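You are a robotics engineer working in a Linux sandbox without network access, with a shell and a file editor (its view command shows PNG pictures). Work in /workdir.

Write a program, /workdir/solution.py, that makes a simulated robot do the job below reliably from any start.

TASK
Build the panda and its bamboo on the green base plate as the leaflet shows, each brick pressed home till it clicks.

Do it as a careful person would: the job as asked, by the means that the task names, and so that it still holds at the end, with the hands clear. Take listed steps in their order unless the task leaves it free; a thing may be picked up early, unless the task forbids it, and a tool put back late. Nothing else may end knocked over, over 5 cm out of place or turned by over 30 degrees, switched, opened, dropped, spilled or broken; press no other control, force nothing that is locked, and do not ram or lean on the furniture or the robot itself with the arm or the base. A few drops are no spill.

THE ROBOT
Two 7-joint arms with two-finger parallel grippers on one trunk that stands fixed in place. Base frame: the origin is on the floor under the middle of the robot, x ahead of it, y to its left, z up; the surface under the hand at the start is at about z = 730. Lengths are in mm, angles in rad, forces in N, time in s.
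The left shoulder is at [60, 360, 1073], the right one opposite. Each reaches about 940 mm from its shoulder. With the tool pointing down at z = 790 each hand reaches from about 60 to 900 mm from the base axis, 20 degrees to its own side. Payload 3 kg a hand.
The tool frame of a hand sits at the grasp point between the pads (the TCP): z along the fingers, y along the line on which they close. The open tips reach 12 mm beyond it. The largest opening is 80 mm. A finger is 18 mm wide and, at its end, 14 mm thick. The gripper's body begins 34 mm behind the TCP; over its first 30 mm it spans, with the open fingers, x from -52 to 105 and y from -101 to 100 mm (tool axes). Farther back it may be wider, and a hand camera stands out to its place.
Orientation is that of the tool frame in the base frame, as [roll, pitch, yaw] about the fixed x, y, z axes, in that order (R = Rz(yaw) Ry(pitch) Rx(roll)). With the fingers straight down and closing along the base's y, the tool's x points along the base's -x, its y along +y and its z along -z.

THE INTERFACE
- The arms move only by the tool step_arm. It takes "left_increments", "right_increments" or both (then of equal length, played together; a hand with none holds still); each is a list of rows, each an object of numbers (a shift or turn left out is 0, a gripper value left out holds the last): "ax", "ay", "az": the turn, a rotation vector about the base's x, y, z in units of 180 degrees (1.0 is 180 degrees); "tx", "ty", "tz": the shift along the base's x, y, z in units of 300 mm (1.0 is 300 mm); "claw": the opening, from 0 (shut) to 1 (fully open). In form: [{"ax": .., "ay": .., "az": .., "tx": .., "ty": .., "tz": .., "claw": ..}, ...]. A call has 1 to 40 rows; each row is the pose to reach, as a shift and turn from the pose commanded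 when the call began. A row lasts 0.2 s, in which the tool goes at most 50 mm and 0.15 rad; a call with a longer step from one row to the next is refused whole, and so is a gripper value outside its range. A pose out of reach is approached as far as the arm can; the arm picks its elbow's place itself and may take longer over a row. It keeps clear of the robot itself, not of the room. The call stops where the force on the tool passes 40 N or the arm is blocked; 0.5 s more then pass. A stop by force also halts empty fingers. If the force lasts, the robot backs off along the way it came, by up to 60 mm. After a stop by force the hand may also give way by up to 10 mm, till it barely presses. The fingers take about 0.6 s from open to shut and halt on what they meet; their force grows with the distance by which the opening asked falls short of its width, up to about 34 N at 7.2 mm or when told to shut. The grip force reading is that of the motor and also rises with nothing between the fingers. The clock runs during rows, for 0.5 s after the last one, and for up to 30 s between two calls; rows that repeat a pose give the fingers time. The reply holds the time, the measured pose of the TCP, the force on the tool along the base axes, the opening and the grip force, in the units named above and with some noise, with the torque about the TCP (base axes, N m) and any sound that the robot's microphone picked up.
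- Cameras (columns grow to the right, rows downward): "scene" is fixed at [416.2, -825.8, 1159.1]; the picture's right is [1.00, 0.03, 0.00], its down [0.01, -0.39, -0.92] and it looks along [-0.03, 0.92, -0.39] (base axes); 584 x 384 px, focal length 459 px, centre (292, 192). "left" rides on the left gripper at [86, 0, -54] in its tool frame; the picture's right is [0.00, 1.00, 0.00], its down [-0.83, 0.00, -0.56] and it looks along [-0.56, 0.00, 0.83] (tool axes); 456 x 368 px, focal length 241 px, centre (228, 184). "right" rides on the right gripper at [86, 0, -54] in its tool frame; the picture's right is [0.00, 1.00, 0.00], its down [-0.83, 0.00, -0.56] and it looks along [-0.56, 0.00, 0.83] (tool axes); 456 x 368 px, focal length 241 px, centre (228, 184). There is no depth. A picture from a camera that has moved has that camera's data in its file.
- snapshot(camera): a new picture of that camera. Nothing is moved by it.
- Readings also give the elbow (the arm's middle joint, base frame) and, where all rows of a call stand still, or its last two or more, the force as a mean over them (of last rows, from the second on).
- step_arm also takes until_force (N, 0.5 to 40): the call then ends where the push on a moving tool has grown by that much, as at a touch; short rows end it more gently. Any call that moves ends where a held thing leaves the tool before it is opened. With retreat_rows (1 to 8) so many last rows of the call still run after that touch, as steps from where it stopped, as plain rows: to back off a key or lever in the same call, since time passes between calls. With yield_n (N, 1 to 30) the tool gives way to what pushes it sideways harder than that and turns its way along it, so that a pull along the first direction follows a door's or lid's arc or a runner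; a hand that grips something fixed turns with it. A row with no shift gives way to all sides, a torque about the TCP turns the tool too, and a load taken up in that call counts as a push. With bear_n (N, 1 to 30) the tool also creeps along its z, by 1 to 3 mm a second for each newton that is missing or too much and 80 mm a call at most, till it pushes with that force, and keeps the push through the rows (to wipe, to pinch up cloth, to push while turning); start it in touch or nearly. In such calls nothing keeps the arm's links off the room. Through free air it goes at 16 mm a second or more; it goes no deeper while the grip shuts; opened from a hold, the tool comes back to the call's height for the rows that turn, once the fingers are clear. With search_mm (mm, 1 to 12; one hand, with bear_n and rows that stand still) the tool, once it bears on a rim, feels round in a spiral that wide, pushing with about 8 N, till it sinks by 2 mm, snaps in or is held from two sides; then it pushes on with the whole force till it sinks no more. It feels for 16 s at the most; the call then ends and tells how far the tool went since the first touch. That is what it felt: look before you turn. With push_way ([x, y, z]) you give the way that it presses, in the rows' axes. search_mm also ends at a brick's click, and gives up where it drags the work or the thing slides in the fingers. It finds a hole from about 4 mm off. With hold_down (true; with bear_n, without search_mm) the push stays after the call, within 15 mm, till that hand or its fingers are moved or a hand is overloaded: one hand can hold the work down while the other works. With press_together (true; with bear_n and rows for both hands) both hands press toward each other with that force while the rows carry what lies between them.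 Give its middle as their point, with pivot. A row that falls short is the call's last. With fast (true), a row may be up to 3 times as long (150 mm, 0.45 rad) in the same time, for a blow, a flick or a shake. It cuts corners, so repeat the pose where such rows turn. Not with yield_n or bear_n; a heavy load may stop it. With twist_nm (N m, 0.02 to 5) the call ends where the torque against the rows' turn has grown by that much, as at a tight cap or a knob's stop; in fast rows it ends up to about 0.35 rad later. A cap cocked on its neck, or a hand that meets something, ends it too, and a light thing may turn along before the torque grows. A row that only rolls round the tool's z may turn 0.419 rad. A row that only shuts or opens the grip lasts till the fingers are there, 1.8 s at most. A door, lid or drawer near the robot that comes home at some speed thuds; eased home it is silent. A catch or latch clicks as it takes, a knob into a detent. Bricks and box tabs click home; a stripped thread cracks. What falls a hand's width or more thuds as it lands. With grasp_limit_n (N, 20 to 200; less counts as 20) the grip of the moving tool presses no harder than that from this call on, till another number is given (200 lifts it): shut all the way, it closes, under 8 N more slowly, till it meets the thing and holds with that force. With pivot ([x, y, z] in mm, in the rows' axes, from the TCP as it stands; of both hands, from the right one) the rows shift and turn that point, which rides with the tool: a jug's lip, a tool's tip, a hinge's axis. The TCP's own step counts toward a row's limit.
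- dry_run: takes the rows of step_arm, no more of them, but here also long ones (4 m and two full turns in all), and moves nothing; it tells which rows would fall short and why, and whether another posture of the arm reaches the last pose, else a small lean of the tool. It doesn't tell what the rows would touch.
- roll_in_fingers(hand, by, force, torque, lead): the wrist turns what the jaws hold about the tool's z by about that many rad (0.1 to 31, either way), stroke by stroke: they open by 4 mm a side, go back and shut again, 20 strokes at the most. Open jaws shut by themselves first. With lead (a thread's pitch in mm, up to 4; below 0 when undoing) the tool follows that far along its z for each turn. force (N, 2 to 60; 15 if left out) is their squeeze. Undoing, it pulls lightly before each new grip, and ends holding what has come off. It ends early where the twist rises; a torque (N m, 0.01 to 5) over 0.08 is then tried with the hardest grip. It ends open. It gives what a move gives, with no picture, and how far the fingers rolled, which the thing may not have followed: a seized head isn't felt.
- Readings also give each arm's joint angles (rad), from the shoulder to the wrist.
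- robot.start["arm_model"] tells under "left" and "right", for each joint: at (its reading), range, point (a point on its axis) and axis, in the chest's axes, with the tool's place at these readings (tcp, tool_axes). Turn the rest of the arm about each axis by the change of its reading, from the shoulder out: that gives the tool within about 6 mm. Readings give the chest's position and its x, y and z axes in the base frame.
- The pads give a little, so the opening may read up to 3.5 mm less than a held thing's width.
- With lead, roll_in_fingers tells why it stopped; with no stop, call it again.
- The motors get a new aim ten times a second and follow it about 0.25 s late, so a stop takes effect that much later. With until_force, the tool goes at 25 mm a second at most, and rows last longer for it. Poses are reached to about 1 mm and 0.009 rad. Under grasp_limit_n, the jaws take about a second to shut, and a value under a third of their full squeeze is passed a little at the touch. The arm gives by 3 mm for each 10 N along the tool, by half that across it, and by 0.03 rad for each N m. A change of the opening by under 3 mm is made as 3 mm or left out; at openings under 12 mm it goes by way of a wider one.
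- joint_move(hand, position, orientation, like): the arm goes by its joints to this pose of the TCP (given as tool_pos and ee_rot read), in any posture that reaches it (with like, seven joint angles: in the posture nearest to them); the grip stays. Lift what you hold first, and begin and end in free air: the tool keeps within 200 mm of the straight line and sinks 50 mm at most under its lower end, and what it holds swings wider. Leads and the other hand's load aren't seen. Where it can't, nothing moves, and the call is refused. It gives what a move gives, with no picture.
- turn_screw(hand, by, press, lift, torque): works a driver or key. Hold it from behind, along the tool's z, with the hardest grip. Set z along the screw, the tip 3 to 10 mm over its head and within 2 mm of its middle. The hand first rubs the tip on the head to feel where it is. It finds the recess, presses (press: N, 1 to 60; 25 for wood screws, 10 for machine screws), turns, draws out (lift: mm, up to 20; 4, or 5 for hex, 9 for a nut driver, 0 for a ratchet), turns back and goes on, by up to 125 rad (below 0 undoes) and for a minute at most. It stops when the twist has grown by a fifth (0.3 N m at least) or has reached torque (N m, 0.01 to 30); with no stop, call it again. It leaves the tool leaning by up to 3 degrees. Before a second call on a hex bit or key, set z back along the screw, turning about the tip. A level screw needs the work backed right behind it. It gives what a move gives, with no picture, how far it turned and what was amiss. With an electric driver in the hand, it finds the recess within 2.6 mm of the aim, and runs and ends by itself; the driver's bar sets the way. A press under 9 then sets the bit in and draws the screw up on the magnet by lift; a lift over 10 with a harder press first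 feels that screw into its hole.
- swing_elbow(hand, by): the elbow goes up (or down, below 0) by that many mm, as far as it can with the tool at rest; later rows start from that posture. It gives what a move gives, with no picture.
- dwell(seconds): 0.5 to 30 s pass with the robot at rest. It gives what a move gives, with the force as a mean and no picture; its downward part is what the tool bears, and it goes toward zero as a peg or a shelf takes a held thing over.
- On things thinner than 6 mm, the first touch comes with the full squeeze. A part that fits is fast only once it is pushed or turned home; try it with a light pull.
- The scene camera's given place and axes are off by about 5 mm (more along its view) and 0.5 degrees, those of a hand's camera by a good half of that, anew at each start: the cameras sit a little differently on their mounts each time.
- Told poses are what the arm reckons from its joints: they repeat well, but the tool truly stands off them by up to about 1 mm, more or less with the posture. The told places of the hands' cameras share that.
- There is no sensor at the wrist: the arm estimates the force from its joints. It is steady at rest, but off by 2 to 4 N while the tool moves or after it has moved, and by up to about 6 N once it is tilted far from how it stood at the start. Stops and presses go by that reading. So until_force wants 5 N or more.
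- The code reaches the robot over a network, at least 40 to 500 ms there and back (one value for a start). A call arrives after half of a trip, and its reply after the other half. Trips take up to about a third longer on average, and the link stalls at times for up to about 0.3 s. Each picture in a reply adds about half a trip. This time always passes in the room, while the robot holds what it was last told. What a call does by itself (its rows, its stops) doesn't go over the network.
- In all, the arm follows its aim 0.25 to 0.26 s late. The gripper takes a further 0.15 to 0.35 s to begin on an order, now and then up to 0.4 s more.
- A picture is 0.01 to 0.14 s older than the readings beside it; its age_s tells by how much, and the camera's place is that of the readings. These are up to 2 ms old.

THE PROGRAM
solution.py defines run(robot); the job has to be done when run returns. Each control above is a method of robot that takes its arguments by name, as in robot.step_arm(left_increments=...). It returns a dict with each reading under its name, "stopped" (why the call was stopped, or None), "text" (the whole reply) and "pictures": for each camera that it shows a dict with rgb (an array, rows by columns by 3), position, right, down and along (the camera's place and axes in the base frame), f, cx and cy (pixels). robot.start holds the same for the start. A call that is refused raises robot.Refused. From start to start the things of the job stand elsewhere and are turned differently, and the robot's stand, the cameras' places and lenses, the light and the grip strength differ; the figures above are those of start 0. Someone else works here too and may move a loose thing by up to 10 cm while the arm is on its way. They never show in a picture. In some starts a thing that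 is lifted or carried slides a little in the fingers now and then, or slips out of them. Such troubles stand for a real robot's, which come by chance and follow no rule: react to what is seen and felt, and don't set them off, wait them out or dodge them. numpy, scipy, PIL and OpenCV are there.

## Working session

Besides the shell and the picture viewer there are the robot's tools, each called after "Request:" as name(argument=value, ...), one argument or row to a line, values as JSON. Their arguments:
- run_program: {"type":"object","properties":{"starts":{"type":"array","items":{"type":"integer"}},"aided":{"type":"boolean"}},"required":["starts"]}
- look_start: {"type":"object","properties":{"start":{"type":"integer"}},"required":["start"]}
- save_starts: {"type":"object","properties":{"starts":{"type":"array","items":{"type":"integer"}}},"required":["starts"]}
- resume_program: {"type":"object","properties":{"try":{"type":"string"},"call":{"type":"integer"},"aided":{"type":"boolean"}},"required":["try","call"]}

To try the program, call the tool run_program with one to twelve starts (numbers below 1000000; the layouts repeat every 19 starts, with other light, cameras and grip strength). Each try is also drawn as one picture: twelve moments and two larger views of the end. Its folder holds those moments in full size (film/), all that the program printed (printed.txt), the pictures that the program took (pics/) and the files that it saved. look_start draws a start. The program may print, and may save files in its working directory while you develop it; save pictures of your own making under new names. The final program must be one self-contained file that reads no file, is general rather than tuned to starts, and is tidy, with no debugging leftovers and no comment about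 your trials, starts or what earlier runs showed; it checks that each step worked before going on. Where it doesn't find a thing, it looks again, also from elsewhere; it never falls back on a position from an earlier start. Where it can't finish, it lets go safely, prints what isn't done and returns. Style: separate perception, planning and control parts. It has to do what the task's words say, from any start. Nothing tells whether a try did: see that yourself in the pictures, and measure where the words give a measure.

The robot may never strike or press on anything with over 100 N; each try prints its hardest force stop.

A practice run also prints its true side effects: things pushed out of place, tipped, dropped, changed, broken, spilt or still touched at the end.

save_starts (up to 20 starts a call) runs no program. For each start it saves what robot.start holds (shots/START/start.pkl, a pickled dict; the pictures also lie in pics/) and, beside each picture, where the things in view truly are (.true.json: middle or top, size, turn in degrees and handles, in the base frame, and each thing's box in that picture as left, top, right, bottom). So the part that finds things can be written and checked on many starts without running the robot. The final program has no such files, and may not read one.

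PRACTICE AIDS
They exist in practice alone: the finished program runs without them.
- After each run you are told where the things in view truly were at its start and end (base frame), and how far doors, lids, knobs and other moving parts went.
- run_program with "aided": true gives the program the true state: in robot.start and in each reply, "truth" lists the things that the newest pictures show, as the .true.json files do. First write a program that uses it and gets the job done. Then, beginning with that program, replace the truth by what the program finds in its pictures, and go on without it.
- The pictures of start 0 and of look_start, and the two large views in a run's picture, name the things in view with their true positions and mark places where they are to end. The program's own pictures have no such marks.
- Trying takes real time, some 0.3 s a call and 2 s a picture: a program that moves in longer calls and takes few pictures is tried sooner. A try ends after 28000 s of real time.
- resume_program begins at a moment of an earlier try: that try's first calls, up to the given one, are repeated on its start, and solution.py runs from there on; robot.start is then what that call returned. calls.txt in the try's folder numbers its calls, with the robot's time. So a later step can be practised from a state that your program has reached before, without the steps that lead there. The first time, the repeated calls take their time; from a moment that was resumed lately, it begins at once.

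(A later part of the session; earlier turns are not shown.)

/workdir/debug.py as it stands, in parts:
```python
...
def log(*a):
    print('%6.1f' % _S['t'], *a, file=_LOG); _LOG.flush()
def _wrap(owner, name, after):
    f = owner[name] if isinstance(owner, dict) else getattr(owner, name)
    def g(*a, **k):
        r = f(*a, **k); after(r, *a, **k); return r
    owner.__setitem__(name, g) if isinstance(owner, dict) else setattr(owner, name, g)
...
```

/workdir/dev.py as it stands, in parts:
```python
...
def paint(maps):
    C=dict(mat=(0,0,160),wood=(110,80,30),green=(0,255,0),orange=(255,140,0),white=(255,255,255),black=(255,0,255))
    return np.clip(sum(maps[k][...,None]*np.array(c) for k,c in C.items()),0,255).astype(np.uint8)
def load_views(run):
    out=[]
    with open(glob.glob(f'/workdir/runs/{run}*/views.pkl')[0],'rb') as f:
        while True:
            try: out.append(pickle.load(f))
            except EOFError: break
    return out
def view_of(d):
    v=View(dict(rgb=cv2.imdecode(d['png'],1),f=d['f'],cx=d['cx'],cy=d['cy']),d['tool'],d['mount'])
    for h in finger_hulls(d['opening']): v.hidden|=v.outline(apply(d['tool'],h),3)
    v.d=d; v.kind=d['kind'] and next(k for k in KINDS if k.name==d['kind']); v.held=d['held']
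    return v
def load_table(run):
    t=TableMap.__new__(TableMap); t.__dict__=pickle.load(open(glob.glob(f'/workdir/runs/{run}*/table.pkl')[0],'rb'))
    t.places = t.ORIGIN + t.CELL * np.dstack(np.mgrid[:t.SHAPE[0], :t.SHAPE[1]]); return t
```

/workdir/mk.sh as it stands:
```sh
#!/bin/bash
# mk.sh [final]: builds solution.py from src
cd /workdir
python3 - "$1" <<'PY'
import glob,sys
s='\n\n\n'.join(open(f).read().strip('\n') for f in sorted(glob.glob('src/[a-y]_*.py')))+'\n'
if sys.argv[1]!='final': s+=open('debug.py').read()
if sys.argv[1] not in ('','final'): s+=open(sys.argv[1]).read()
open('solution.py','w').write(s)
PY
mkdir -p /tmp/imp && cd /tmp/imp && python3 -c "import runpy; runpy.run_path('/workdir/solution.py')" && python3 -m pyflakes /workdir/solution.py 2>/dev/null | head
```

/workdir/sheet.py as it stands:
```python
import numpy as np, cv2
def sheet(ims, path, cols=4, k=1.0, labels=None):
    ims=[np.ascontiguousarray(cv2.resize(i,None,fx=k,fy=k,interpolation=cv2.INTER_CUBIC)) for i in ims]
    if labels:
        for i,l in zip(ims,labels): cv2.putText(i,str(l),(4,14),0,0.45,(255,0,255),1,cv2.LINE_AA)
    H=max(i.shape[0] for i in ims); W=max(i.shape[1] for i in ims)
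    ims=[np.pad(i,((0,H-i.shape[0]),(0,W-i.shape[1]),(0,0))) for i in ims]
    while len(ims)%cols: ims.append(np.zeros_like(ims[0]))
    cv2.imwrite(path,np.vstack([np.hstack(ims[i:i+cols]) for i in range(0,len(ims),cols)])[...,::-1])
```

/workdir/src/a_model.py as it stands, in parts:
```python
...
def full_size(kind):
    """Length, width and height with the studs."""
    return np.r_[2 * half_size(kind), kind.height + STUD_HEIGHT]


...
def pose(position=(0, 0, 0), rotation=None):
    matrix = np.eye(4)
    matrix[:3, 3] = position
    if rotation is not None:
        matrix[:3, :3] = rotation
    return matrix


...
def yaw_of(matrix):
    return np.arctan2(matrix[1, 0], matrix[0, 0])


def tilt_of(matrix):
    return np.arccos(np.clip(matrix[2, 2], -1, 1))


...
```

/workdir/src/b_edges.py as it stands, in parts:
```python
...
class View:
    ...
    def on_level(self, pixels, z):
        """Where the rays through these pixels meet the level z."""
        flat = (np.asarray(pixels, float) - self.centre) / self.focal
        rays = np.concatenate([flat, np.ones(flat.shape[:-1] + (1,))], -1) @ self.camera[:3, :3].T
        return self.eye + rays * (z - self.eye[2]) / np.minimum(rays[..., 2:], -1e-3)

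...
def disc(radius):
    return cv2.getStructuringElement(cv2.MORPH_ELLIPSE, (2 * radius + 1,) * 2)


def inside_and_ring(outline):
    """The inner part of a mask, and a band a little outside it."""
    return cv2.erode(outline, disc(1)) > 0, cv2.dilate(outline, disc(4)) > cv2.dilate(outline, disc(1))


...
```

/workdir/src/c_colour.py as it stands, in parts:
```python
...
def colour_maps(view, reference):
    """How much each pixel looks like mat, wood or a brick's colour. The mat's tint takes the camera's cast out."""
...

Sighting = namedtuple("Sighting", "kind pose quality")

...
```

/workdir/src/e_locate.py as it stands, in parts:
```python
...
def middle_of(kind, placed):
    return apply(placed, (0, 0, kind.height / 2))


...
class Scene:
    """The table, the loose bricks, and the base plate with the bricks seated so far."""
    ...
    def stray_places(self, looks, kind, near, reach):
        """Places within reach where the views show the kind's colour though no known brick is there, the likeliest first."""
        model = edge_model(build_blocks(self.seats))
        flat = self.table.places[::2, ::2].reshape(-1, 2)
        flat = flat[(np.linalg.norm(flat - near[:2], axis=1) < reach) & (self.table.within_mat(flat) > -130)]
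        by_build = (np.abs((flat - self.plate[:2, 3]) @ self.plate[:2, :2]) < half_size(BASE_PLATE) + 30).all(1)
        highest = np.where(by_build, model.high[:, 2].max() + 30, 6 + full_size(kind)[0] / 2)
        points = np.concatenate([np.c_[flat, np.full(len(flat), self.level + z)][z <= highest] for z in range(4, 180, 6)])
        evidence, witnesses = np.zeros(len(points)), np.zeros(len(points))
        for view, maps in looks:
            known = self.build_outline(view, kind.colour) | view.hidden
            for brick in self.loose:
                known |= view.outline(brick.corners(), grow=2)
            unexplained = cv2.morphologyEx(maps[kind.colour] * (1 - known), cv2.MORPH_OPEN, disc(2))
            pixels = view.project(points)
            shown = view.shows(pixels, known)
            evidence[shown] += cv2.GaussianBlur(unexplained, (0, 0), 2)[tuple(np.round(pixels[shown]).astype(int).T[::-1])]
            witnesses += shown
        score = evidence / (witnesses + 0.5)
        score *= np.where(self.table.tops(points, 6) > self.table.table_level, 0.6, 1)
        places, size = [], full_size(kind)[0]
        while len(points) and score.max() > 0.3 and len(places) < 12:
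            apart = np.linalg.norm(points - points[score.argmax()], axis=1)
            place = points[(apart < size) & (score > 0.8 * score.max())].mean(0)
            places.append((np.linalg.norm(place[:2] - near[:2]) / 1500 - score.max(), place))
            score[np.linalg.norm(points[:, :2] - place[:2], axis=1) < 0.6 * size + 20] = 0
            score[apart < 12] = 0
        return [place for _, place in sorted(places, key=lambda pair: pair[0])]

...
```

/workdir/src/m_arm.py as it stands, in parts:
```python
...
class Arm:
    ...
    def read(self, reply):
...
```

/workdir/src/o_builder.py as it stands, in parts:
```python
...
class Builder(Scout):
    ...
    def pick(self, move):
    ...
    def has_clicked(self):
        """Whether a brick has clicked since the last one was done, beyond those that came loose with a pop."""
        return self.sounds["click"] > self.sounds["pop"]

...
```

```bash
cd /workdir && cat src/o_builder.py; cat debug.py
```

```text
# ======================================================================================
# Control: handling the bricks
# ======================================================================================

LOOK_HEIGHT = 45.0          # of the hand over its grip, for the close look
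NEIGHBOUR_GAP = 2.5         # kept to the bricks beside a seat on the way down
NEIGHBOUR_PUSH = 0.5        # then they serve as a guide
HOME_HEIGHT = 1.3           # heights of a brick over its seat: what counts as home,
ENGAGED_HEIGHT = 2.0        # surely with the studs in it,
PERCHED_HEIGHT = 4.4        # surely on top of them
STUD_FORCE = 2.3            # that it takes to push one stud in
GRIP_HOLDS = 27.0           # under a harder push a brick slides in the fingers
TIP_FORCE = 30.0
ROCK_ANGLE = 0.018
SEARCH_OFFSETS = ((0, 0), (-1, 0), (1, 0), (0, 1), (0, -1), (-2, 0), (2, 0))    # along the hand's x and y


class Builder(Scout):
    def __init__(self, robot):
        super().__init__(robot)
        self.mislaid = None                 # the kind of a brick that is out of the stock, and where it was last

    # ---- Taking a brick and putting it down --------------------------------------------

    def first_in_reach(self, moves, most):
        for move in islice(unlike(moves), most):
            if self.can_reach(move.arm, *(goal for goal in (move.pick, move.place) if goal is not None)):
                return move
        return None

    def candidates(self, kind):
        """The loose bricks of a kind, the nearest first; else the spare one that most looks like it."""
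        scene = self.scene
        bricks = [brick for brick in scene.loose if brick.kind == kind]
        if bricks:
            return sorted(bricks, key=lambda brick: np.linalg.norm(brick.pose[:2, 3] - scene.plate[:2, 3]))
        spare = scene.stock() - scene.needed()
        return sorted((brick for brick in scene.loose if kind in brick.sightings and spare[brick.kind]),
                      key=lambda brick: brick.quality - brick.sightings[kind].quality)[:1]

    def choose_move(self, seat):
        """The next move towards filling the seat: right a tumbled brick, take one straight to the seat, or shift one."""
        scene, arms = self.scene, self.arms
        for brick in scene.loose:
            if brick.tumbled:
                move = (self.first_in_reach(rolling_moves(scene, brick, arms), 6)
                        or self.first_in_reach(loose_moves(scene, brick, arms), 30))
                if move:
                    return move
        if not self.candidates(seat.kind):
            self.hunt(seat.kind, scene.plate[:3, 3])
            return None
        bricks = [brick for brick in self.candidates(seat.kind) if not brick.tumbled]
        ways = chain(((direct_moves(scene, seat, brick, arms), 6) for brick in bricks if brick.kind == seat.kind),
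                     ((loose_moves(scene, brick, arms), 30) for brick in filter(None, (in_the_way(scene, seat), *bricks))))
        for moves, most in ways:
            move = self.first_in_reach(moves, most)
            if move:
                return move
        raise Setback(f"no hand gets at the {seat.kind.name}")

    def approach(self, move, seat):
        """Brings the hand over the brick for a close look. Gives the move as that corrects it, or None if it needs a new plan."""
        scene, arm, old = self.scene, move.arm, move.brick
        self.go(arm, raised(move.pick, LOOK_HEIGHT), move.opening)
        if old.tumbled:
            return move
        sighting = identify_loose(arm.look(), scene.table, old)
        scene.loose.remove(old)
        if sighting.quality < 0.45:
            self.mislaid = old.kind, old.pose[:3, 3]
            return None
        brick = LooseBrick([sighting])
        scene.loose.append(brick)
        if brick.kind != old.kind:
            return None
        moves = loose_moves(scene, brick, [arm]) if move.place is None else direct_moves(scene, seat, brick, [arm])
        for new in islice(moves, 24):
            change = difference(new.pick, move.pick)
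            if np.linalg.norm(change[:3]) < 20 and np.linalg.norm(change[3:]) < 0.4:
                return new
        return None

    def pick(self, move):
        arm, brick = move.arm, move.brick
        self.scene.loose.remove(brick)
        self.mislaid = brick.kind, brick.pose[:3, 3]
        touched = arm.feel_along([raised(move.pick, 26), move.pick], 5, 7, move.opening)
        if touched and arm.tool[2, 3] > move.pick[2, 3] + 2:
            raise Setback("a finger met something on its way down")
        arm.set_fingers(0)
        if not -4.5 - 3 * brick.tumbled < arm.opening - move.width < 2:
            raise Setback("the fingers missed the brick")
        arm.kind, arm.held = brick.kind, squared_in_fingers(brick.kind, inverse(arm.tool) @ brick.pose)

    def check_held(self, arm):
        """Looks at the brick in the fingers. Gives the view."""
        if arm.opening < PITCH - 4:
            arm.kind = arm.held = None
            raise Setback("the brick slipped out of the fingers")
        view = arm.look()
        arm.held = inverse(arm.tool) @ locate_held(view, arm.kind, arm.held).pose
        if is_thin(arm.kind):
            arm.held = squared_in_fingers(arm.kind, arm.held)
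        return view

    def put_down(self, arm, seat, up):
        """Lays the held brick on a free part of the mat, with this direction of it up."""
        scene, kind = self.scene, arm.kind
        over_spot, exact = laying(kind, arm.held, round(arm.opening), up)
        tools = islice(put_downs(scene, seat, arm, over_spot, self.arms), 20)
        tool = next((tool for tool in tools if self.can_reach(arm, tool)), None)
        if tool is None:
            raise Setback("there is no room to put the brick down")
        self.go(arm, raised(tool, 20))
        arm.feel_along([raised(tool, -5 if exact else -1)], 3, 5)
        laid = arm.tool @ arm.held
        self.mislaid = kind, laid[:3, 3]
        self.release(arm)
        if exact and up[2] > 0.9:
            scene.loose.append(LooseBrick([Sighting(kind, flat_pose(*laid[:2, 3], scene.level, yaw_of(laid)), 1.0)]))
            self.mislaid = None

    def release(self, arm):
        arm.kind = arm.held = None
        arm.set_fingers(min(arm.opening + 2 * RELEASE_GAP + 1, FULL_OPENING))
        arm.rise(25)

    # ---- Seating a brick ---------------------------------------------------------------

    def has_clicked(self):
        """Whether a brick has clicked since the last one was done, beyond those that came loose with a pop."""
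        return self.sounds["click"] > self.sounds["pop"]

    def sight_seat(self, arm, seat, hover):
        """Brings the held brick to this offset from its seat and looks at both. Gives the seat's pose; None if out of reach."""
        scene = self.scene
        for _ in range(4):
            ways = seat_ways(scene, seat, arm)
            tools = [pose(hover) @ scene.plate @ local @ inverse(arm.held) for local in ways]
            index = next((i for i, tool in enumerate(tools) if is_near(tool, arm.tool)
                          or self.can_reach(arm, pose(-hover) @ tool)), None)
            if index is None:
                return None
            if not is_near(tools[index], arm.tool):
                self.go(arm, tools[index])
            view = self.check_held(arm)
            fit = locate_build(view, scene.seats, scene.plate, arm.hidden_with_load(view))
            if fit is None:
                self.find_build(arm)
                continue
            scene.set_plate(fit.pose)
            if any(local is ways[index] for local in seat_ways(scene, seat, arm)):
                return fit.pose @ ways[index]
        return None

    def lower_onto(self, arm, home, away):
        """Brings the held brick down to just over the studs, and steers out the arm's own error.

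        Tells whether the way down was free.
        """
        aside, tool = (pose(away * gap) @ home @ inverse(arm.held) for gap in (NEIGHBOUR_GAP, -NEIGHBOUR_PUSH))
        if arm.feel_along([raised(aside, arm.tool[2, 3] - tool[2, 3] - 4), raised(aside, 12), raised(tool, 9)], 5, 7):
            return False
        for height in (8, 7, 6):
            steps = arm.trim_steps(raised(tool, height))
            if not np.delete(steps, 2).any():
                break
            arm.play([nudged(arm.aim, steps)])
        return True

    def press_held(self, arm, seat, home):
        """Presses the held brick straight towards its home pose, and ends resting lightly on it.

        If a large brick doesn't sink, rocking eases it onto the studs.
        """
        needed = STUD_FORCE * studs_under(self.scene, seat)
        touch = raised(arm.aim, 2 - arm.height_over(home))
        arm.press(touch, np.clip(needed + 10, 16, GRIP_HOLDS))
        for corner in ((1, 1), (-1, -1), (1, -1), (-1, 1)):
            height = arm.height_over(home)
            if self.has_clicked() or height < HOME_HEIGHT or needed < GRIP_HOLDS / 2:
                break
            rocked = home @ pose(rotation=turn(ROCK_ANGLE * np.array([*corner, 0]))) @ inverse(home)
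            goal = arm.bearing(raised(rocked @ touch, height - 2), np.clip(needed + 6, 16, GRIP_HOLDS - 3))
            arm.feel_along([goal], 2.5, 35)
        arm.play([raised(touch, min(arm.height_over(home), 0) - 2.8)] * 2)

    def is_engaged(self, arm, home):
        """Whether the pressed brick has the studs in it. In doubt it is lifted a little, to see if the build comes along."""
        if self.has_clicked():
            return True
        self.check_held(arm)
        height = arm.height_over(home)
        if -3 < height < ENGAGED_HEIGHT or height > PERCHED_HEIGHT:
            return height < ENGAGED_HEIGHT
        scene, pressed = self.scene, arm.tool
        arm.play([raised(arm.aim, 8 + pressed[2, 3] - arm.aim[2, 3])] * 2)
        view = arm.look()
        carried = arm.tool @ inverse(pressed) @ scene.plate
        if not hangs(view, scene.seats, scene.plate, carried, (arm.tool @ arm.held)[:3, 3], arm.hidden_with_load(view)):
            return False
        arm.feel_along([raised(arm.aim, -11)], 2, 8)
        return True

    def press_with_fingertips(self, arm, kind, home, along):
        """Presses on a brick with the shut fingers, this far from its middle. Gives its height over home."""
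        rotation = arm.tool[:3, :3]
        tool = pose(apply(home, (along, 0, kind.height + STUD_HEIGHT)) - TIP_REACH * rotation[:, 2], rotation)
        tool = raised(tool, FINGER_WIDTH / 2 * np.sin(tilt_of(rotation @ POINTING_DOWN)))
        if not Room(self.scene).admits(raised(tool, 2), 0, 0):
            return np.inf
        over = raised(tool, 10)
        arm.follow(arm.line_to(over) if np.linalg.norm((over - arm.aim)[:2, 3]) < 40 else arm.route_to(over, self.room()), 0)
        arm.press(raised(tool, 2), TIP_FORCE)
        arm.play([raised(tool, -1.5)] * 2)
        height = arm.tool[2, 3] - tool[2, 3]
        arm.rise(12)
        return height

    def press_home(self, arm, seat, home):
        """Lets go of a brick that is on its studs. Unless it has clicked and is down, the fingertips press it home."""
        scene, height = self.scene, arm.height_over(home)
        scene.seats += (seat,)
        self.mislaid = None
        self.release(arm)
        end = half_size(seat.kind)[0] - PITCH
        for along in (0.0, end / 2, -end / 2, 0.0, end, -end, 0.0)[:7 if end else 3]:
            if self.has_clicked() and height < HOME_HEIGHT:
                break
            height = self.press_with_fingertips(arm, seat.kind, home, along)
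        if not (self.has_clicked() or -3 < height < ENGAGED_HEIGHT + 0.6):
            scene.seats, self.mislaid = scene.seats[:-1], (seat.kind, home[:3, 3])
            raise Setback("the brick didn't go onto its studs")
        if not self.has_clicked() and self.sounds["pop"]:
            for other in reversed(scene.seats[-6:-1]):
                if not self.has_clicked():
                    self.press_with_fingertips(arm, other.kind, scene.plate @ seat_pose(other), 0.0)
        if not self.has_clicked():
            print(f"The {seat.kind.name} of step {seat.step} is pressed down, but no click was heard.")
        self.sounds.clear()

    def seat_held(self, arm, seat):
        """Tells whether the held brick went onto its seat. If not, it is still held."""
        away, rise = neighbour_side(self.scene, seat)
        hover = away * NEIGHBOUR_GAP + (0, 0, max(22, rise + 8))
        for offset in SEARCH_OFFSETS:
            home = self.sight_seat(arm, seat, hover)
            if home is None:
                break
            if self.lower_onto(arm, pose(flat_pose(0, 0, 0, yaw_of(arm.tool))[:3, :2] @ offset) @ home, away):
                self.press_held(arm, seat, home)
                if self.is_engaged(arm, home):
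                    self.press_home(arm, seat, home)
                    return True
            arm.rise(hover[2] - arm.height_over(home) + arm.tool[2, 3] - arm.aim[2, 3])
        return False

    # ---- The job -----------------------------------------------------------------------

    def advance(self, seat):
        """One move towards filling the seat."""
        if self.mislaid:
            (kind, near), self.mislaid = self.mislaid, None
            self.hunt(kind, near)
        move = self.choose_move(seat)
        move = move and self.approach(move, seat)
        if move:
            self.pick(move)
            if move.place is None or not self.seat_held(move.arm, seat):
                self.put_down(move.arm, seat, move.up)

    def recover(self, seat):
        """After a setback, gets the working hand empty and into free air."""
        for arm in self.arms:
            if arm.kind:
                arm.rise(30)
                if arm.was_stopped:
                    self.find_build(arm)
                self.put_down(arm, seat, as_standing(LooseBrick([Sighting(arm.kind, arm.tool @ arm.held, 1.0)]))[1][:3, 2]
                              @ (arm.tool @ arm.held)[:3, :3])
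            elif not arm.parked:
                if self.mislaid:
                    self.mislaid = self.mislaid[0], arm.tool[:3, 3]
                self.release(arm)
                if arm.was_stopped:
                    self.find_build(arm)
            arm.was_stopped = False

    def fill(self, seat):
        upset = False
        for _ in range(20):
            try:
                if upset:
                    self.recover(seat)
                    upset = False
                if seat not in self.scene.seats:
                    self.advance(seat)
                if seat in self.scene.seats:
                    return
            except (Setback, self.robot.Refused) as setback:
                print(f"Step {seat.step}: {setback}.")
                upset = True
        raise Setback(f"the {seat.kind.name} of step {seat.step} couldn't be fitted")

    def build(self):
        self.explore()
        for seat in LEAFLET:
            self.fill(seat)
        for arm in self.arms:
            self.park(arm)


def run(robot):
    Builder(robot).build()


# ---------------- development logging (not part of the final program) ----------------
import pickle, sys, time, zlib
np.set_printoptions(precision=1, suppress=True, linewidth=200)
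_K = np.array([1, 1, 1, 1e3, 1e3, 1e3])
_S = dict(t=0, views=[], b=None, calls=0, ctx=None)
_LOG = open('log.txt', 'w')
def log(*a):
    print('%6.1f' % _S['t'], *a, file=_LOG); _LOG.flush()
def _wrap(owner, name, after):
    f = owner[name] if isinstance(owner, dict) else getattr(owner, name)
    def g(*a, **k):
        r = f(*a, **k); after(r, *a, **k); return r
    owner.__setitem__(name, g) if isinstance(owner, dict) else setattr(owner, name, g)
def _read(arm, reply):
    _S['t'] = reply['time']
    if _S.get('t0') == 0: _S['t0'] = _S['t']
    if _S['t'] > _S.get('t0', 1e9) + _S.get('patience', 170): raise SystemExit('seat takes too long')
    if reply.get('heard'): log('   HEARD', reply['heard'])
    if reply.get('stopped') and 'as much as was asked' not in reply['stopped']: log('   STOP', reply['stopped'][:200])
_read0 = Arm.read
Arm.read = lambda a, r: (_read(a, r), _read0(a, r))[1]
def _look(v, arm):
    sc = _S['b'].scene
    v.n = len(_S['views']); _S['views'].append(v.n)
    with open('views.pkl', 'ab') as f:
        pickle.dump(dict(n=v.n, png=cv2.imencode('.png', v.rgb)[1], f=v.focal, cx=v.centre[0] + .5, cy=v.centre[1] + .5, tool=v.tool, mount=arm.mount, opening=arm.opening, side=arm.side,
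            by=sys._getframe(2).f_code.co_name, kind=arm.kind and arm.kind.name, held=arm.held, plate=sc.plate, seats=len(sc.seats), level=sc.level, tint=arm.tint, t=_S['t']), f)
_wrap(Arm, 'look', _look)
_wrap(Arm, 'reaches', lambda r, arm, *g: r or log('   unreachable', arm.side, [(x[:3, 3], round(np.degrees(unwound(arm, x)[6] - easy_yaw(arm, x[:3, 3]))), round(180 - np.degrees(tilt_of(x))), round(float(strain(arm, x)), 1)) for x in g]))
def _feel(r, arm, targets, step, force, opening=None):
    target = targets[-1]
    log('   feel', force, 'touch' if r else 'free', 'left', (arm.tool - target)[:3, 3], 'F', arm.force, 'w', arm.opening, *_rel(arm))
def _rel(arm):
    if arm.kind and _S['ctx'] is not None:
        d = inverse(_S['fit'] @ seat_pose(_S['ctx'])) @ arm.tool @ arm.held
        if np.abs(d[:3, 3]).max() < 50:
            R = _S['fit'] @ seat_pose(_S['ctx']); R = flat_pose(0, 0, 0, yaw_of(arm.tool))[:3, :3].T @ R[:3, :3]
            return 'rel', R @ d[:3, 3], np.r_[(R @ d[:3, 2])[:2], wrapped(yaw_of(d), np.pi / 2)] * 1e3
    return ()
_wrap(Arm, 'feel_along', _feel)
_wrap(Arm, 'set_fingers', lambda r, arm, o: log('   fingers', o, arm.opening))
G = globals()
_wrap(G, 'identify_loose', lambda s, v, t, b: log(' #%d identify' % v.n, b.kind.name, '->', s.kind.name if s.kind != b.kind else '', '%.2f' % s.quality, s.pose[:3, 3], difference(s.pose, b.pose) * _K))
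_wrap(G, 'locate_held', lambda f, v, k, h: log(' #%d held' % v.n, '%.2f' % f.support, difference(inverse(v.tool) @ f.pose, h) * _K))
def _build(f, v, seats, plate, *a, **k):
    if f: _S['fit'] = f.pose
    log(' #%d build' % v.n, f and '%.2f' % f.support, f and difference(f.pose, plate) * _K)
_locate_build0 = locate_build
_wrap(G, 'locate_build', _build)
_wrap(G, 'solve_mount', lambda r, shots, m, l: log('mount', [round(f.support, 2) for _, f in shots], difference(inverse(m) @ r[0], np.eye(4)) * _K, r[1][:3, 3], np.degrees(yaw_of(r[1]))))
_wrap(Scene, 'take_stock', lambda r, sc, looks: log('stock', len(sc.loose), 'of', 19 - len(sc.seats), *['%s(%d %d %d q%.1f%s)' % (b.kind.name[0].upper() + b.kind.name[-9:-6] + 'p' * (b.kind.height < 9), *b.pose[:3, 3], b.quality, ' t%d' % np.degrees(tilt_of(b.pose)) if is_aslant(b.pose) else '') for b in sc.loose]))
_wrap(Builder, 'choose_move', lambda r, b, seat, bricks: log(' move', r[0].arm.side, r[0].brick.kind.name, 'direct' if r[1] else 'RELOCATE', r[0].pick[:3, 3], 'w', r[0].width, 'lean', round(180 - np.degrees(tilt_of(r[0].pick)))))
_wrap(Builder, 'explore', lambda r, b: pickle.dump(b.scene.table.__dict__ | {'places': None, '_widened': {}}, open('table.pkl', 'wb')))
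_fit_brick = Builder.fit_brick
def _state(b):
    sc = b.scene
    return dict(calls=_S['calls'], arms=[{k: getattr(a, k) for k in ('side', 'sign', 'shoulder', 'aim', 'mount', 'tint', 'parked')} for a in b.arms],
        tools=[a.tool for a in b.arms], openings=[a.opening for a in b.arms], level=sc.level, plate=sc.plate, seats=len(sc.seats),
        loose=[[(s.kind.name, s.pose, s.quality) for s in x.sightings.values()] for x in sc.loose])
def _fb(self, seat):
    pickle.dump(_state(self), open('state%d.pkl' % LEAFLET.index(seat), 'wb')); _S['setbacks'] = 0
    _S['t0'] = _S['t']; _S['ctx'] = seat; _S['fit'] = self.scene.plate; log('== seat', LEAFLET.index(seat), seat.kind.name, 'cpu %.0f' % time.process_time(), time.strftime('%H:%M:%S'), 'call', _S['calls']); _fit_brick(self, seat)
Builder.fit_brick = _fb
_init = Setback.__init__
def _sb(self, m):
    log('SETBACK', m); _init(self, m); _S['setbacks'] = _S.get('setbacks', 0) + 1
    if _S['setbacks'] > _S.get('limit', 3): raise SystemExit('too many setbacks')
Setback.__init__ = _sb
_binit = Builder.__init__
class _Counted:
    def __init__(self, robot): self._r = robot
    def __getattr__(self, name):
        f = getattr(self._r, name)
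        if name in ('start', 'Refused'): return f
        def g(*a, **k):
            _S['calls'] += 1; r = f(*a, **k)
            if name != 'step_arm' and r.get('heard'): log('   HEARD in', name, r['heard'])
            return r
        return g
def _bi(self, robot): _S['b'] = self; _binit(self, _Counted(robot))
Builder.__init__ = _bi
def _played(r, arm, poses, opening=None, **k):
    if sys._getframe(2).f_code.co_name in ('press_held', 'lower_onto', 'press'): log('   ', sys._getframe(2).f_code.co_name, arm.force, *_rel(arm))
_wrap(Arm, 'play', _played)
_wrap(G, 'search_build', lambda f, v, s, p, h=None: log(' #%d SEARCH' % v.n, f and difference(f.pose, p) * _K))
_release = Builder.release
def _rel2(self, arm):
    sc = self.scene
    if arm.clicked and _S['ctx'] in sc.seats and _S.get('truth', 1):
        v = arm.look(); f = _locate_build0(v, sc.seats[:-1], sc.plate, arm.hidden_with_load(v))
        if f:
            true = min((inverse(arm.tool) @ f.pose @ l for l in seat_poses(_S['ctx'])), key=lambda h: np.abs(difference(h, arm.held)[3:]).max())
            log(' #%d TRUE-held' % v.n, '%.2f' % f.support, difference(true, arm.held) * _K, 'vs pick', difference(true, _S['picked'])[:3])
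    _release(self, arm)
Builder.release = _rel2
_wrap(Builder, 'pick', lambda r, b, m: _S.__setitem__('picked', m.arm.held))
```

```bash
cd /workdir && cat dev.py t.py st lg; sed -n 138,165p src/b_edges.py >/dev/null; sed -n 133,160p src/b_edges.py
```

```text
import glob, pickle, time
exec(''.join(open(f).read() for f in sorted(glob.glob('/workdir/src/[a-y]_*.py'))))
from sheet import sheet
np.set_printoptions(precision=2,suppress=True,linewidth=170)
def told_camera(p):
    M=np.stack([p['right'],p['down'],p['along']],1); U,_,V=np.linalg.svd(M)
    return pose(p['position'],U@V)
def draw(view, items, k=4, crop=None, pad=12):
    im=cv2.resize(view.rgb,None,fx=k,fy=k,interpolation=cv2.INTER_CUBIC)
    allp=[]
    for it in items:
        m,T=it[:2]; idx=m.seen(view,T,it[2] if len(it)>2 else None)
        px=view.project(apply(T,m.points[idx])); allp.append(px)
        for q,g in zip((px+0.5)*k-0.5,m.group[idx]):
            cv2.circle(im,(int(q[0]*16),int(q[1]*16)),16,[(255,0,0),(255,255,0),(255,0,255),(0,255,255)][g],-1,cv2.LINE_AA,4)
    if crop is True:
        a=np.concatenate(allp); lo=np.maximum(a.min(0)-pad,0).astype(int)*k; hi=(a.max(0)+pad).astype(int)*k
        return im[lo[1]:hi[1],lo[0]:hi[0]]
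    if crop: return im[crop[1]*k:crop[3]*k,crop[0]*k:crop[2]*k]
    return im
def kind_of(name):
    n=name.replace('two','2').replace('-by-','x').replace('four','4').replace('six','6').replace('one','1').replace('building ','')
    return next((k for k in globals().values() if isinstance(k,Kind) and k.name==n),ORANGE_2X2)
def truth_pose(t):
    k=kind_of(t['name']); return flat_pose(t['centre'][0],t['centre'][1],t['centre'][2]-(k.height+4.2)/2-0.3,np.radians(t['yaw']))
KINDS=[k for k in list(globals().values()) if isinstance(k,Kind)]
def make_view(p,mount=None,grow=8):
    v=View(p,p['tool'],inverse(p['tool'])@told_camera(p) if mount is None else mount)
    for h in finger_hulls(p['opening']): v.hidden|=v.outline(apply(p['tool'],h),grow)
    return v
def paint(maps):
    C=dict(mat=(0,0,160),wood=(110,80,30),green=(0,255,0),orange=(255,140,0),white=(255,255,255),black=(255,0,255))
    return np.clip(sum(maps[k][...,None]*np.array(c) for k,c in C.items()),0,255).astype(np.uint8)
def load_views(run):
    out=[]
    with open(glob.glob(f'/workdir/runs/{run}*/views.pkl')[0],'rb') as f:
        while True:
            try: out.append(pickle.load(f))
            except EOFError: break
    return out
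def view_of(d):
    v=View(dict(rgb=cv2.imdecode(d['png'],1),f=d['f'],cx=d['cx'],cy=d['cy']),d['tool'],d['mount'])
    for h in finger_hulls(d['opening']): v.hidden|=v.outline(apply(d['tool'],h),3)
    v.d=d; v.kind=d['kind'] and next(k for k in KINDS if k.name==d['kind']); v.held=d['held']
    return v
def load_table(run):
    t=TableMap.__new__(TableMap); t.__dict__=pickle.load(open(glob.glob(f'/workdir/runs/{run}*/table.pkl')[0],'rb'))
    t.places = t.ORIGIN + t.CELL * np.dstack(np.mgrid[:t.SHAPE[0], :t.SHAPE[1]]); return t
exec(open('dev.py').read())
V=load_views('022_start4')
sc=Scene(); sc.table=load_table('022_start4'); d=V[63]; sc.plate=d['plate']; sc.level=d['level']; sc.seats=LEAFLET[:d['seats']]
st=pickle.load(open('runs/022_start4/state10.pkl','rb')); names={k.name:k for k in BRICK_KINDS}
sc.loose=[LooseBrick([Sighting(names[n],p,q) for n,p,q in x]) for x in st['loose']]
L=lambda ns:[(v,colour_maps(v,v.d['tint'])) for v in (view_of(V[n]) for n in ns)]
far=L((61,62)); n0=len(sc.loose); sc.forget_gone(far); print(n0,len(sc.loose), sc.needed()-sc.stock())
t=time.time(); pl=sc.stray_places(far,BLACK_1X2,np.array([430,380,736.]),230); print(pl,time.time()-t)
for ns in ((63,61,62),(61,62),(66,64)):
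    t=time.time(); s=locate_stray(L(ns),BLACK_1X2,pl[0],np.pi,Room(sc).could_lie); print(s.quality, apply(s.pose,(0,0,11.7)), s.pose[:3,2], time.time()-t)
class A: pass
arms=[]
for a,tool in zip(st['arms'],st['tools']):
    x=A(); x.__dict__.update(a); x.tool=tool; arms.append(x)
b=LooseBrick([s],True)
t=time.time()
for m in rolling_moves(sc,b,arms): print('roll',m.arm.side,m.pick[:3,3],m.pick[:3,2],m.up,m.width)
print(time.time()-t)
m=next(loose_moves(sc,b,arms)); print('loose',m.arm.side,m.pick[:3,3],m.pick[:3,2],m.up,m.width,time.time()-t)
for m in (m,next(rolling_moves(sc,b,arms),None)):
  if m:
    arm=m.arm; arm.kind=b.kind; arm.held=squared_in_fingers(b.kind,inverse(m.pick)@b.pose); arm.opening=31.; arm.tool=m.pick
    over,exact=laying(b.kind,arm.held,31,m.up); print(over,exact,(over@arm.held)[:3,2:].T)
    t=time.time(); print(next(put_downs(sc,LEAFLET[10],arm,over,arms))[:3,2:].T,time.time()-t)
#!/usr/bin/env python3
# st RUN: one line for each seat
import sys,glob,re
for d in sorted(glob.glob(f'/workdir/runs/{sys.argv[1]}*')):
    print(d.split('/')[-1]); out=None; t0=0
    for l in open(d+'/log.txt'):
        l=re.sub(r'\s+',' ',l).replace('[ ','[').replace('. ',' ').replace('.]',']').replace(' ]',']')
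        w=l.split()
        if '== seat' in l:
            if out: print(out,'%ds'%(float(w[0])-t0))
            t0=float(w[0]); out=f'{w[3]:>2} {w[4][0].upper()}{w[5]}{"p"*(w[6]=="plate")}'
        elif out is None: continue
        elif w[1]=='move': out+=' '+w[2][0].upper()+('' if 'direct' in l else '-reloc')
        elif w[1]=='feel':
            m=re.search(r'rel \[(\S+) (\S+) (\S+)\]',l)
            if w[2]=='35': out+=' r'+m[3] if m else ' r?'
            elif w[2]=='30.0': out+=' tip'
            elif m and w[2] not in('7','5'): out+=' p(%s %s %s)'%m.groups()
            elif m and w[3]=='touch' and w[2]=='7': out+=' met'+m[3]
            elif w[2]=='5': out+=' down'
        elif w[1]=='HEARD': out+=' '+' '.join(w[2:]).upper()
        elif 'TRUE-held' in l:
            m=re.search(r'held (\S+) \[(\S+) (\S+) (\S+)',l); out+=' T%s(%s %s %s)'%m.groups()
        elif len(w)>2 and w[2]=='held':
            m=re.search(r'held (\S+) \[(\S+) (\S+) (\S+) (\S+) (\S+)',l)
            if abs(float(m[2]))>.5 or abs(float(m[4]))>1.3 or abs(float(m[6]))>9: out+=' slid(%s %s %s)'%(m[2],m[4],m[6])
        elif 'SETBACK' in l: out+=' !'+' '.join(w[2:])[4:28]
        elif 'SEARCH' in l: out+=' SEARCH'
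    print(out)
#!/bin/bash
# lg RUN_startN [from-seat] [to-seat] [width]: compact log
awk -v s="${2:--1}" -v e="${3:-99}" '/== seat/{if($4>=s)on=1; if($4>e)exit} s<0||on' /workdir/runs/$1*/log.txt | grep -v "fingers\|HEARD click" | sed 's/  */ /g; s/\[ /[/g; s/\. / /g; s/\.\]/]/g; s/ brick//; s/ F \[[^]]*\] w [0-9.]*//; s/ left \[[^]]*\]//' | cut -c1-${4:-170}
            tangent = np.stack([-np.sin(angle), np.cos(angle), np.zeros(count)], 1)
            yield ((self.studs[:, None] + ring).reshape(-1, 3), np.tile(tangent, (len(self.studs), 1)),
                   group, np.repeat(owners, count))

    def unobstructed(self, eye):
        """Which points the body itself leaves open to an eye at this place of its own frame."""
        rays = eye - self.points
        rays = np.where(np.abs(rays) < 1e-6, 1e-6, rays)
        near = (self.low + 0.03 - self.points[:, None]) / rays[:, None]
        far = (self.high - 0.03 - self.points[:, None]) / rays[:, None]
        enter, leave = np.minimum(near, far).max(2), np.maximum(near, far).min(2)
        clear = ~((enter < leave) & (leave > 0)).any(1)
        index = np.flatnonzero(clear)
        points, rays = self.points[index], rays[index]
        foot = (self.studs[:, 2] - points[:, 2:]) / rays[:, 2:]
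        top = foot + (STUD_HEIGHT - 0.05) / rays[:, 2:]
        first, last = np.maximum(np.minimum(foot, top), 0), np.maximum(foot, top)
        dx, dy = self.studs[:, 0] - points[:, :1], self.studs[:, 1] - points[:, 1:2]
        closest = (dx * rays[:, :1] + dy * rays[:, 1:2]) / (rays[:, :1] ** 2 + rays[:, 1:2] ** 2)
        closest = np.minimum(np.maximum(closest, first), last)
        gap = np.hypot(dx - closest * rays[:, :1], dy - closest * rays[:, 1:2])
        clear[index] = ~((last > 0) & (gap < STUD_RADIUS - 0.05)).any(1)
        return clear

    def corners(self, index=0):
        """Corners of a hull round one block and its studs."""
        low, high = self.low[index], self.high[index]
        inset = np.array([1, 1, 0]) * (PITCH / 2 - STUD_RADIUS)
```

```bash
cd /workdir && rm -f v/*.png && cat > t2.py <<'E'
exec(open('dev.py').read())
V=load_views('022_start4')
sc=Scene(); sc.table=load_table('022_start4')
L=lambda ns:[(v,colour_maps(v,v.d['tint'])) for v in (view_of(V[n]) for n in ns)]
ims=[]
for v,m in L((61,62,63)):
    px=np.dstack(np.meshgrid(np.arange(456),np.arange(368)))
    p=v.on_level(px,730.)
    idx=np.round((p[...,:2]-sc.table.ORIGIN)/3).astype(int).clip(0,np.array(sc.table.SHAPE)-1)
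    top=sc.table.top[idx[...,0],idx[...,1]]
    a=paint(m); a[~top]//=2
    ims.append(np.vstack([v.rgb,a]))
cv2.imwrite('v/a.png',np.hstack(ims)[...,::-1])
print([ (d['n'],d['by']) for d in V[58:]])
E
python3 t2.py
```

```text
[(58, 'check_held'), (59, '_rel2'), (60, 'approach'), (61, 'look_round'), (62, 'look_round'), (63, 'approach'), (64, 'look_round'), (65, 'look_round'), (66, 'approach'), (67, 'look_round'), (68, 'look_round'), (69, 'approach'), (70, 'look_round'), (71, 'look_round'), (72, 'approach'), (73, 'look_round'), (74, 'look_round'), (75, 'approach'), (76, 'look_round'), (77, 'look_round'), (78, 'approach'), (79, 'look_round'), (80, 'look_round'), (81, 'approach'), (82, 'look_round'), (83, 'look_round'), (84, 'approach'), (85, 'look_round'), (86, 'look_round'), (87, 'look_round'), (88, 'look_round'), (89, 'approach'), (90, 'look_round'), (91, 'look_round')]
```

View /workdir/v/a.png

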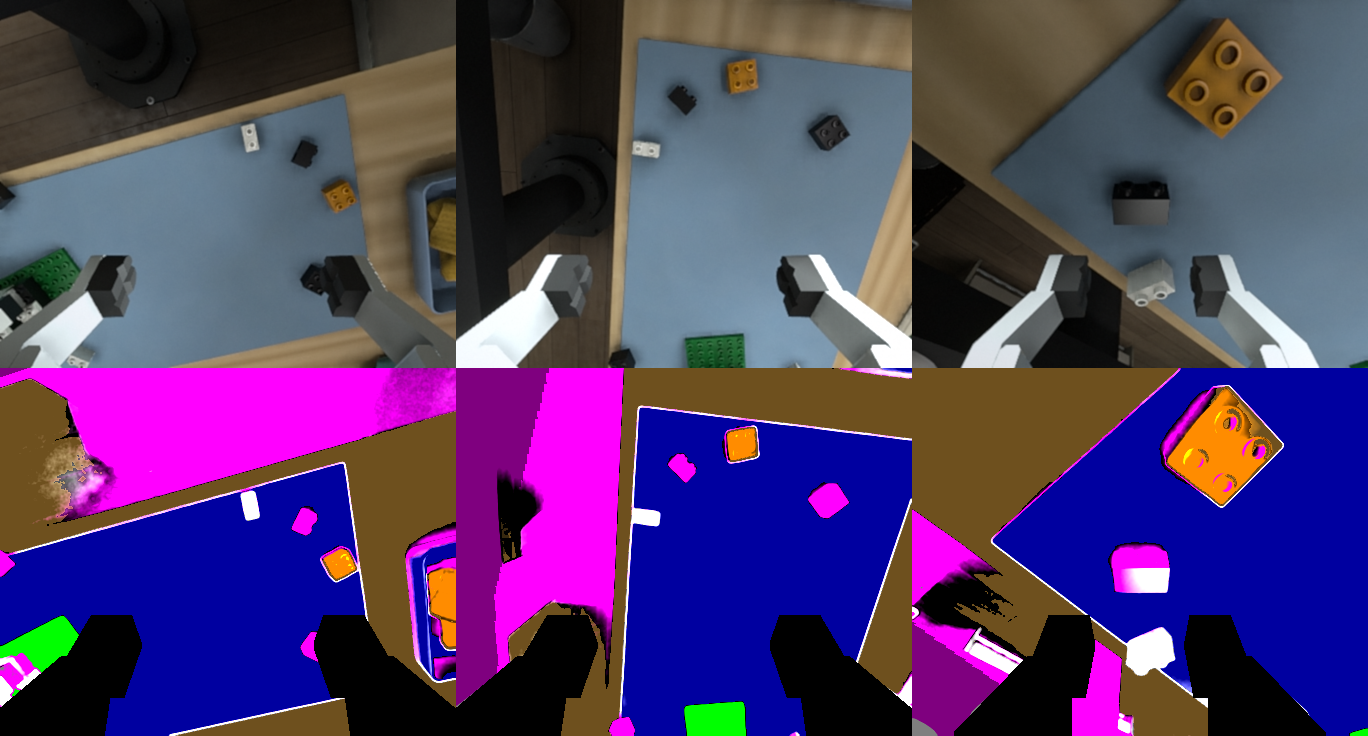

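```bash
cd /workdir && python3 - <<'E'
import re
p='src/c_colour.py'; s=open(p).read()
s=s.replace('''Sighting = namedtuple("Sighting"''','''def stray_patches(view, maps, kind, known, level):
    """The map of the kind's colour, cut down to patches that aren't known, aren't too large and lie on the table."""
    colour = cv2.morphologyEx(maps[kind.colour] * (1 - known), cv2.MORPH_OPEN, disc(2))
    count, labels, stats, middles = cv2.connectedComponentsWithStats(np.uint8(colour > 0.3))
    surroundings = np.maximum(maps["mat"] + maps["wood"], known)
    kept = np.zeros(count, np.float32)
    for label in range(1, count):
        depth = (view.on_level(middles[label], level) - view.eye) @ view.camera[:3, 2]
        extent = stats[label, [cv2.CC_STAT_WIDTH, cv2.CC_STAT_HEIGHT]].max() * depth / view.focal
        if extent < 1.6 * np.linalg.norm(full_size(kind)) + 10:
            kept[label] = surroundings[inside_and_ring(np.uint8(labels == label))[1]].mean() > 0.3
    return colour * kept[labels]


Sighting = namedtuple("Sighting"''')
open(p,'w').write(s)
p='src/e_locate.py'; s=open(p).read()
s=s.replace('''            unexplained = cv2.morphologyEx(maps[kind.colour] * (1 - known), cv2.MORPH_OPEN, disc(2))
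''','''            unexplained = stray_patches(view, maps, kind, known, self.level)
''')
open(p,'w').write(s)
E
python3 t.py
```

```text
9 8 Counter({Kind(name='black 1x2 brick', colour='black', length=2, width=1, height=19.2): 1})
[array([440.35, 354.47, 748.65]), array([543.08, 527.23, 749.99])] 0.032430410385131836
1.0632252 [441.26 356.34 744.26] [ 0.61  0.79 -0.  ] 3.983118772506714
1.0776532 [441.4  356.17 745.17] [0.61 0.79 0.01] 2.285306930541992
0.99132013 [441.72 356.08 744.28] [ 0.62  0.79 -0.02] 3.6916401386260986
0.009508848190307617
loose left [441.81 356.13 749.68] [-0.02 -0.01 -1.  ] [-0.  1.  0.] 32.0 0.191237211227417
[[-1.    0.   -0.   -2.1 ]
 [-0.    1.    0.   -0.  ]
 [ 0.    0.   -1.   13.41]
 [ 0.    0.    0.    1.  ]] True [[-1.   0.   0. ]
 [ 9.6 -0.   8. ]]
[[  0.    -0.    -1.  ]
 [461.3   51.65 749.71]] 0.014796257019042969
```

```bash
cd /workdir && python3 - <<'E'
p='debug.py'; s=open(p).read()
s=s.replace("_S.get('patience', 170)","_S.get('patience', 420)").replace("_S.get('limit', 3)","_S.get('limit', 6)")
s=s.replace("r[1][:3, 3], np.degrees(yaw_of(r[1]))))","r[1][:3, 3], np.degrees(yaw_of(r[1])), 'discord %.1f' % r[2]))")
a=s.index("_wrap(Builder, 'choose_move'"); b=s.index("_wrap(Builder, 'explore'")
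s=s[:a]+'''_wrap(Builder, 'choose_move', lambda r, b, seat: r and log(' move', r.arm.side, r.brick.kind.name, 'direct' if r.place is not None else 'RELOCATE', r.pick[:3, 3], 'w', r.width, 'lean', round(180 - np.degrees(tilt_of(r.pick))), 'up', r.up))
'''+s[b:]
s=s.replace("_fit_brick = Builder.fit_brick","_fit_brick = Builder.fill").replace("Builder.fit_brick = _fb","Builder.fill = _fb")
s=s.replace("if arm.clicked and","if self.has_clicked() and arm.kind and").replace("_S.get('truth', 1)","_S.get('truth', 0)")
s+='''_wrap(Scene, 'stray_places', lambda r, sc, looks, kind, near, reach: log(' strays', kind.name, [v.n for v, _ in looks], 'near', near, reach, *r[:5]))
_wrap(G, 'locate_stray', lambda r, looks, kind, place, tilt, could: log('  stray fit', kind.name, place, r and ('%.2f' % r.quality, middle_of(kind, r.pose), 'z', r.pose[:3, 2] * 10)))
_wrap(Scout, 'examine', lambda r, b, kind, place, on_build=False: log(' EXAMINE', r, on_build))
_wrap(G, 'hangs', lambda r, v, *a: log(' #%d HANGS' % v.n, r))
_wrap(Builder, 'press_with_fingertips', lambda r, b, arm, kind, home, along: log('   tipheight %.1f' % r, kind.name, along, dict(b.sounds)))
_wrap(G, 'laying', lambda r, kind, held, width, up: log('   laying', up, r[1], 'lean', round(180 - np.degrees(tilt_of(r[0]))), (r[0] @ held)[:3, 2] * 10))
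_wrap(Builder, 'build', lambda r, b: log('== seat 19 end 2x2 x'))
'''
open(p,'w').write(s)
p='st'; s=open(p).read()
s=s.replace("""        elif 'SEARCH' in l""","""        elif 'EXAMINE' in l: out+=' EX'+w[2][0]
        elif 'HANGS' in l: out+=' HANG'+w[3][0]
        elif 'tipheight' in l: out+=w[2]
        elif 'SEARCH' in l""").replace("if out: print(out,'%ds'%(float(w[0])-t0))","if out and (len(sys.argv)>2 or not re.fullmatch(r'.{5,8} [LR]( slid\\([^)]*\\))?( CLICK)? p\\([^)]*\\)( r\\S+)*( CLICK)?( r\\S+)?',out)): print(out,'%ds'%(float(w[0])-t0))")
open(p,'w').write(s)
E
./mk.sh && ./st 022_start3
```

```text
022_start3
 0 W2x2 R CLICK p(-0.6 0.3 0) T0.71(0.4 -0 0) 35s
 1 B2x4 R CLICK p(0.6 0.6 -0.9) T0.67(0.8 0 -1) 18s
 2 B2x4 R CLICK p(0.6 0 1) T0.63(-0.1 0.2 0.3) 20s
 3 W2x4 L CLICK p(0.4 -0 0) T0.53(0.2 -0 0.1) 25s
 4 W2x2p L slid(0 -1.8 0) p(-0.2 0.1 5) p(-1.2 -0 1.2) CLICK tip 32s
 5 W2x2p L slid(0 -1.8 -0) p(-0 -0.2 -0.3) CLICK tip 27s
 6 B2x6 L CLICK p(-0.5 0.4 0) T0.68(-0.4 0 -0.5) 17s
 7 W2x6 R p(0.1 0 2.7) r2.5 r1.3 slid(-0.1 -0.2 14.4) CLICK tip 35s
 8 W2x2 L CLICK p(-1.1 0.5 -0.5) T0.64(1.3 0.3 -0.7) 23s
 9 B1x2 L CLICK p(0.4 0.1 -0.4) T0.61(1.1 0.1 -0.5) 18s
10 B1x2 L p(-0.7 -0.3 3) CLICK p(-1.5 -0.2 1.9) T0.42(2.6 -0.1 -0.3) 24s
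11 W1x2 L slid(-1.4 -0.9 -0) CLICK p(0.2 0.5 -0.8) POP T0.60(1.5 0.3 -0.6) 19s
12 W1x2 L CLICK p(-0.7 -0.4 -0.5) T0.59(1.1 -0 -0.5) 21s
13 W2x6 R CLICK p(-0.4 -0.4 2.5) T0.68(0.6 -0.5 2.4) 22s
14 B2x2 R CLICK p(-0.4 -0.1 2.5) T0.56(0.7 -0.4 2.5) 17s
15 B2x2 L-reloc slid(4.4 -4 0.1) down L CLICK p(-0.1 0.5 2.3) T0.59(1 0.1 1.8) 38s
16 G2x2 L CLICK p(0.4 -0.2 -0.4) T0.54(0.3 -0.3 -0.2) 18s
17 O2x2 L CLICK p(-0 0.3 0.3) T0.59(0.2 -0 -0.3) 20s
18 G2x2 L CLICK p(0.4 -0.2 0.6) T0.70(-0.4 -0.4 0.5)
```

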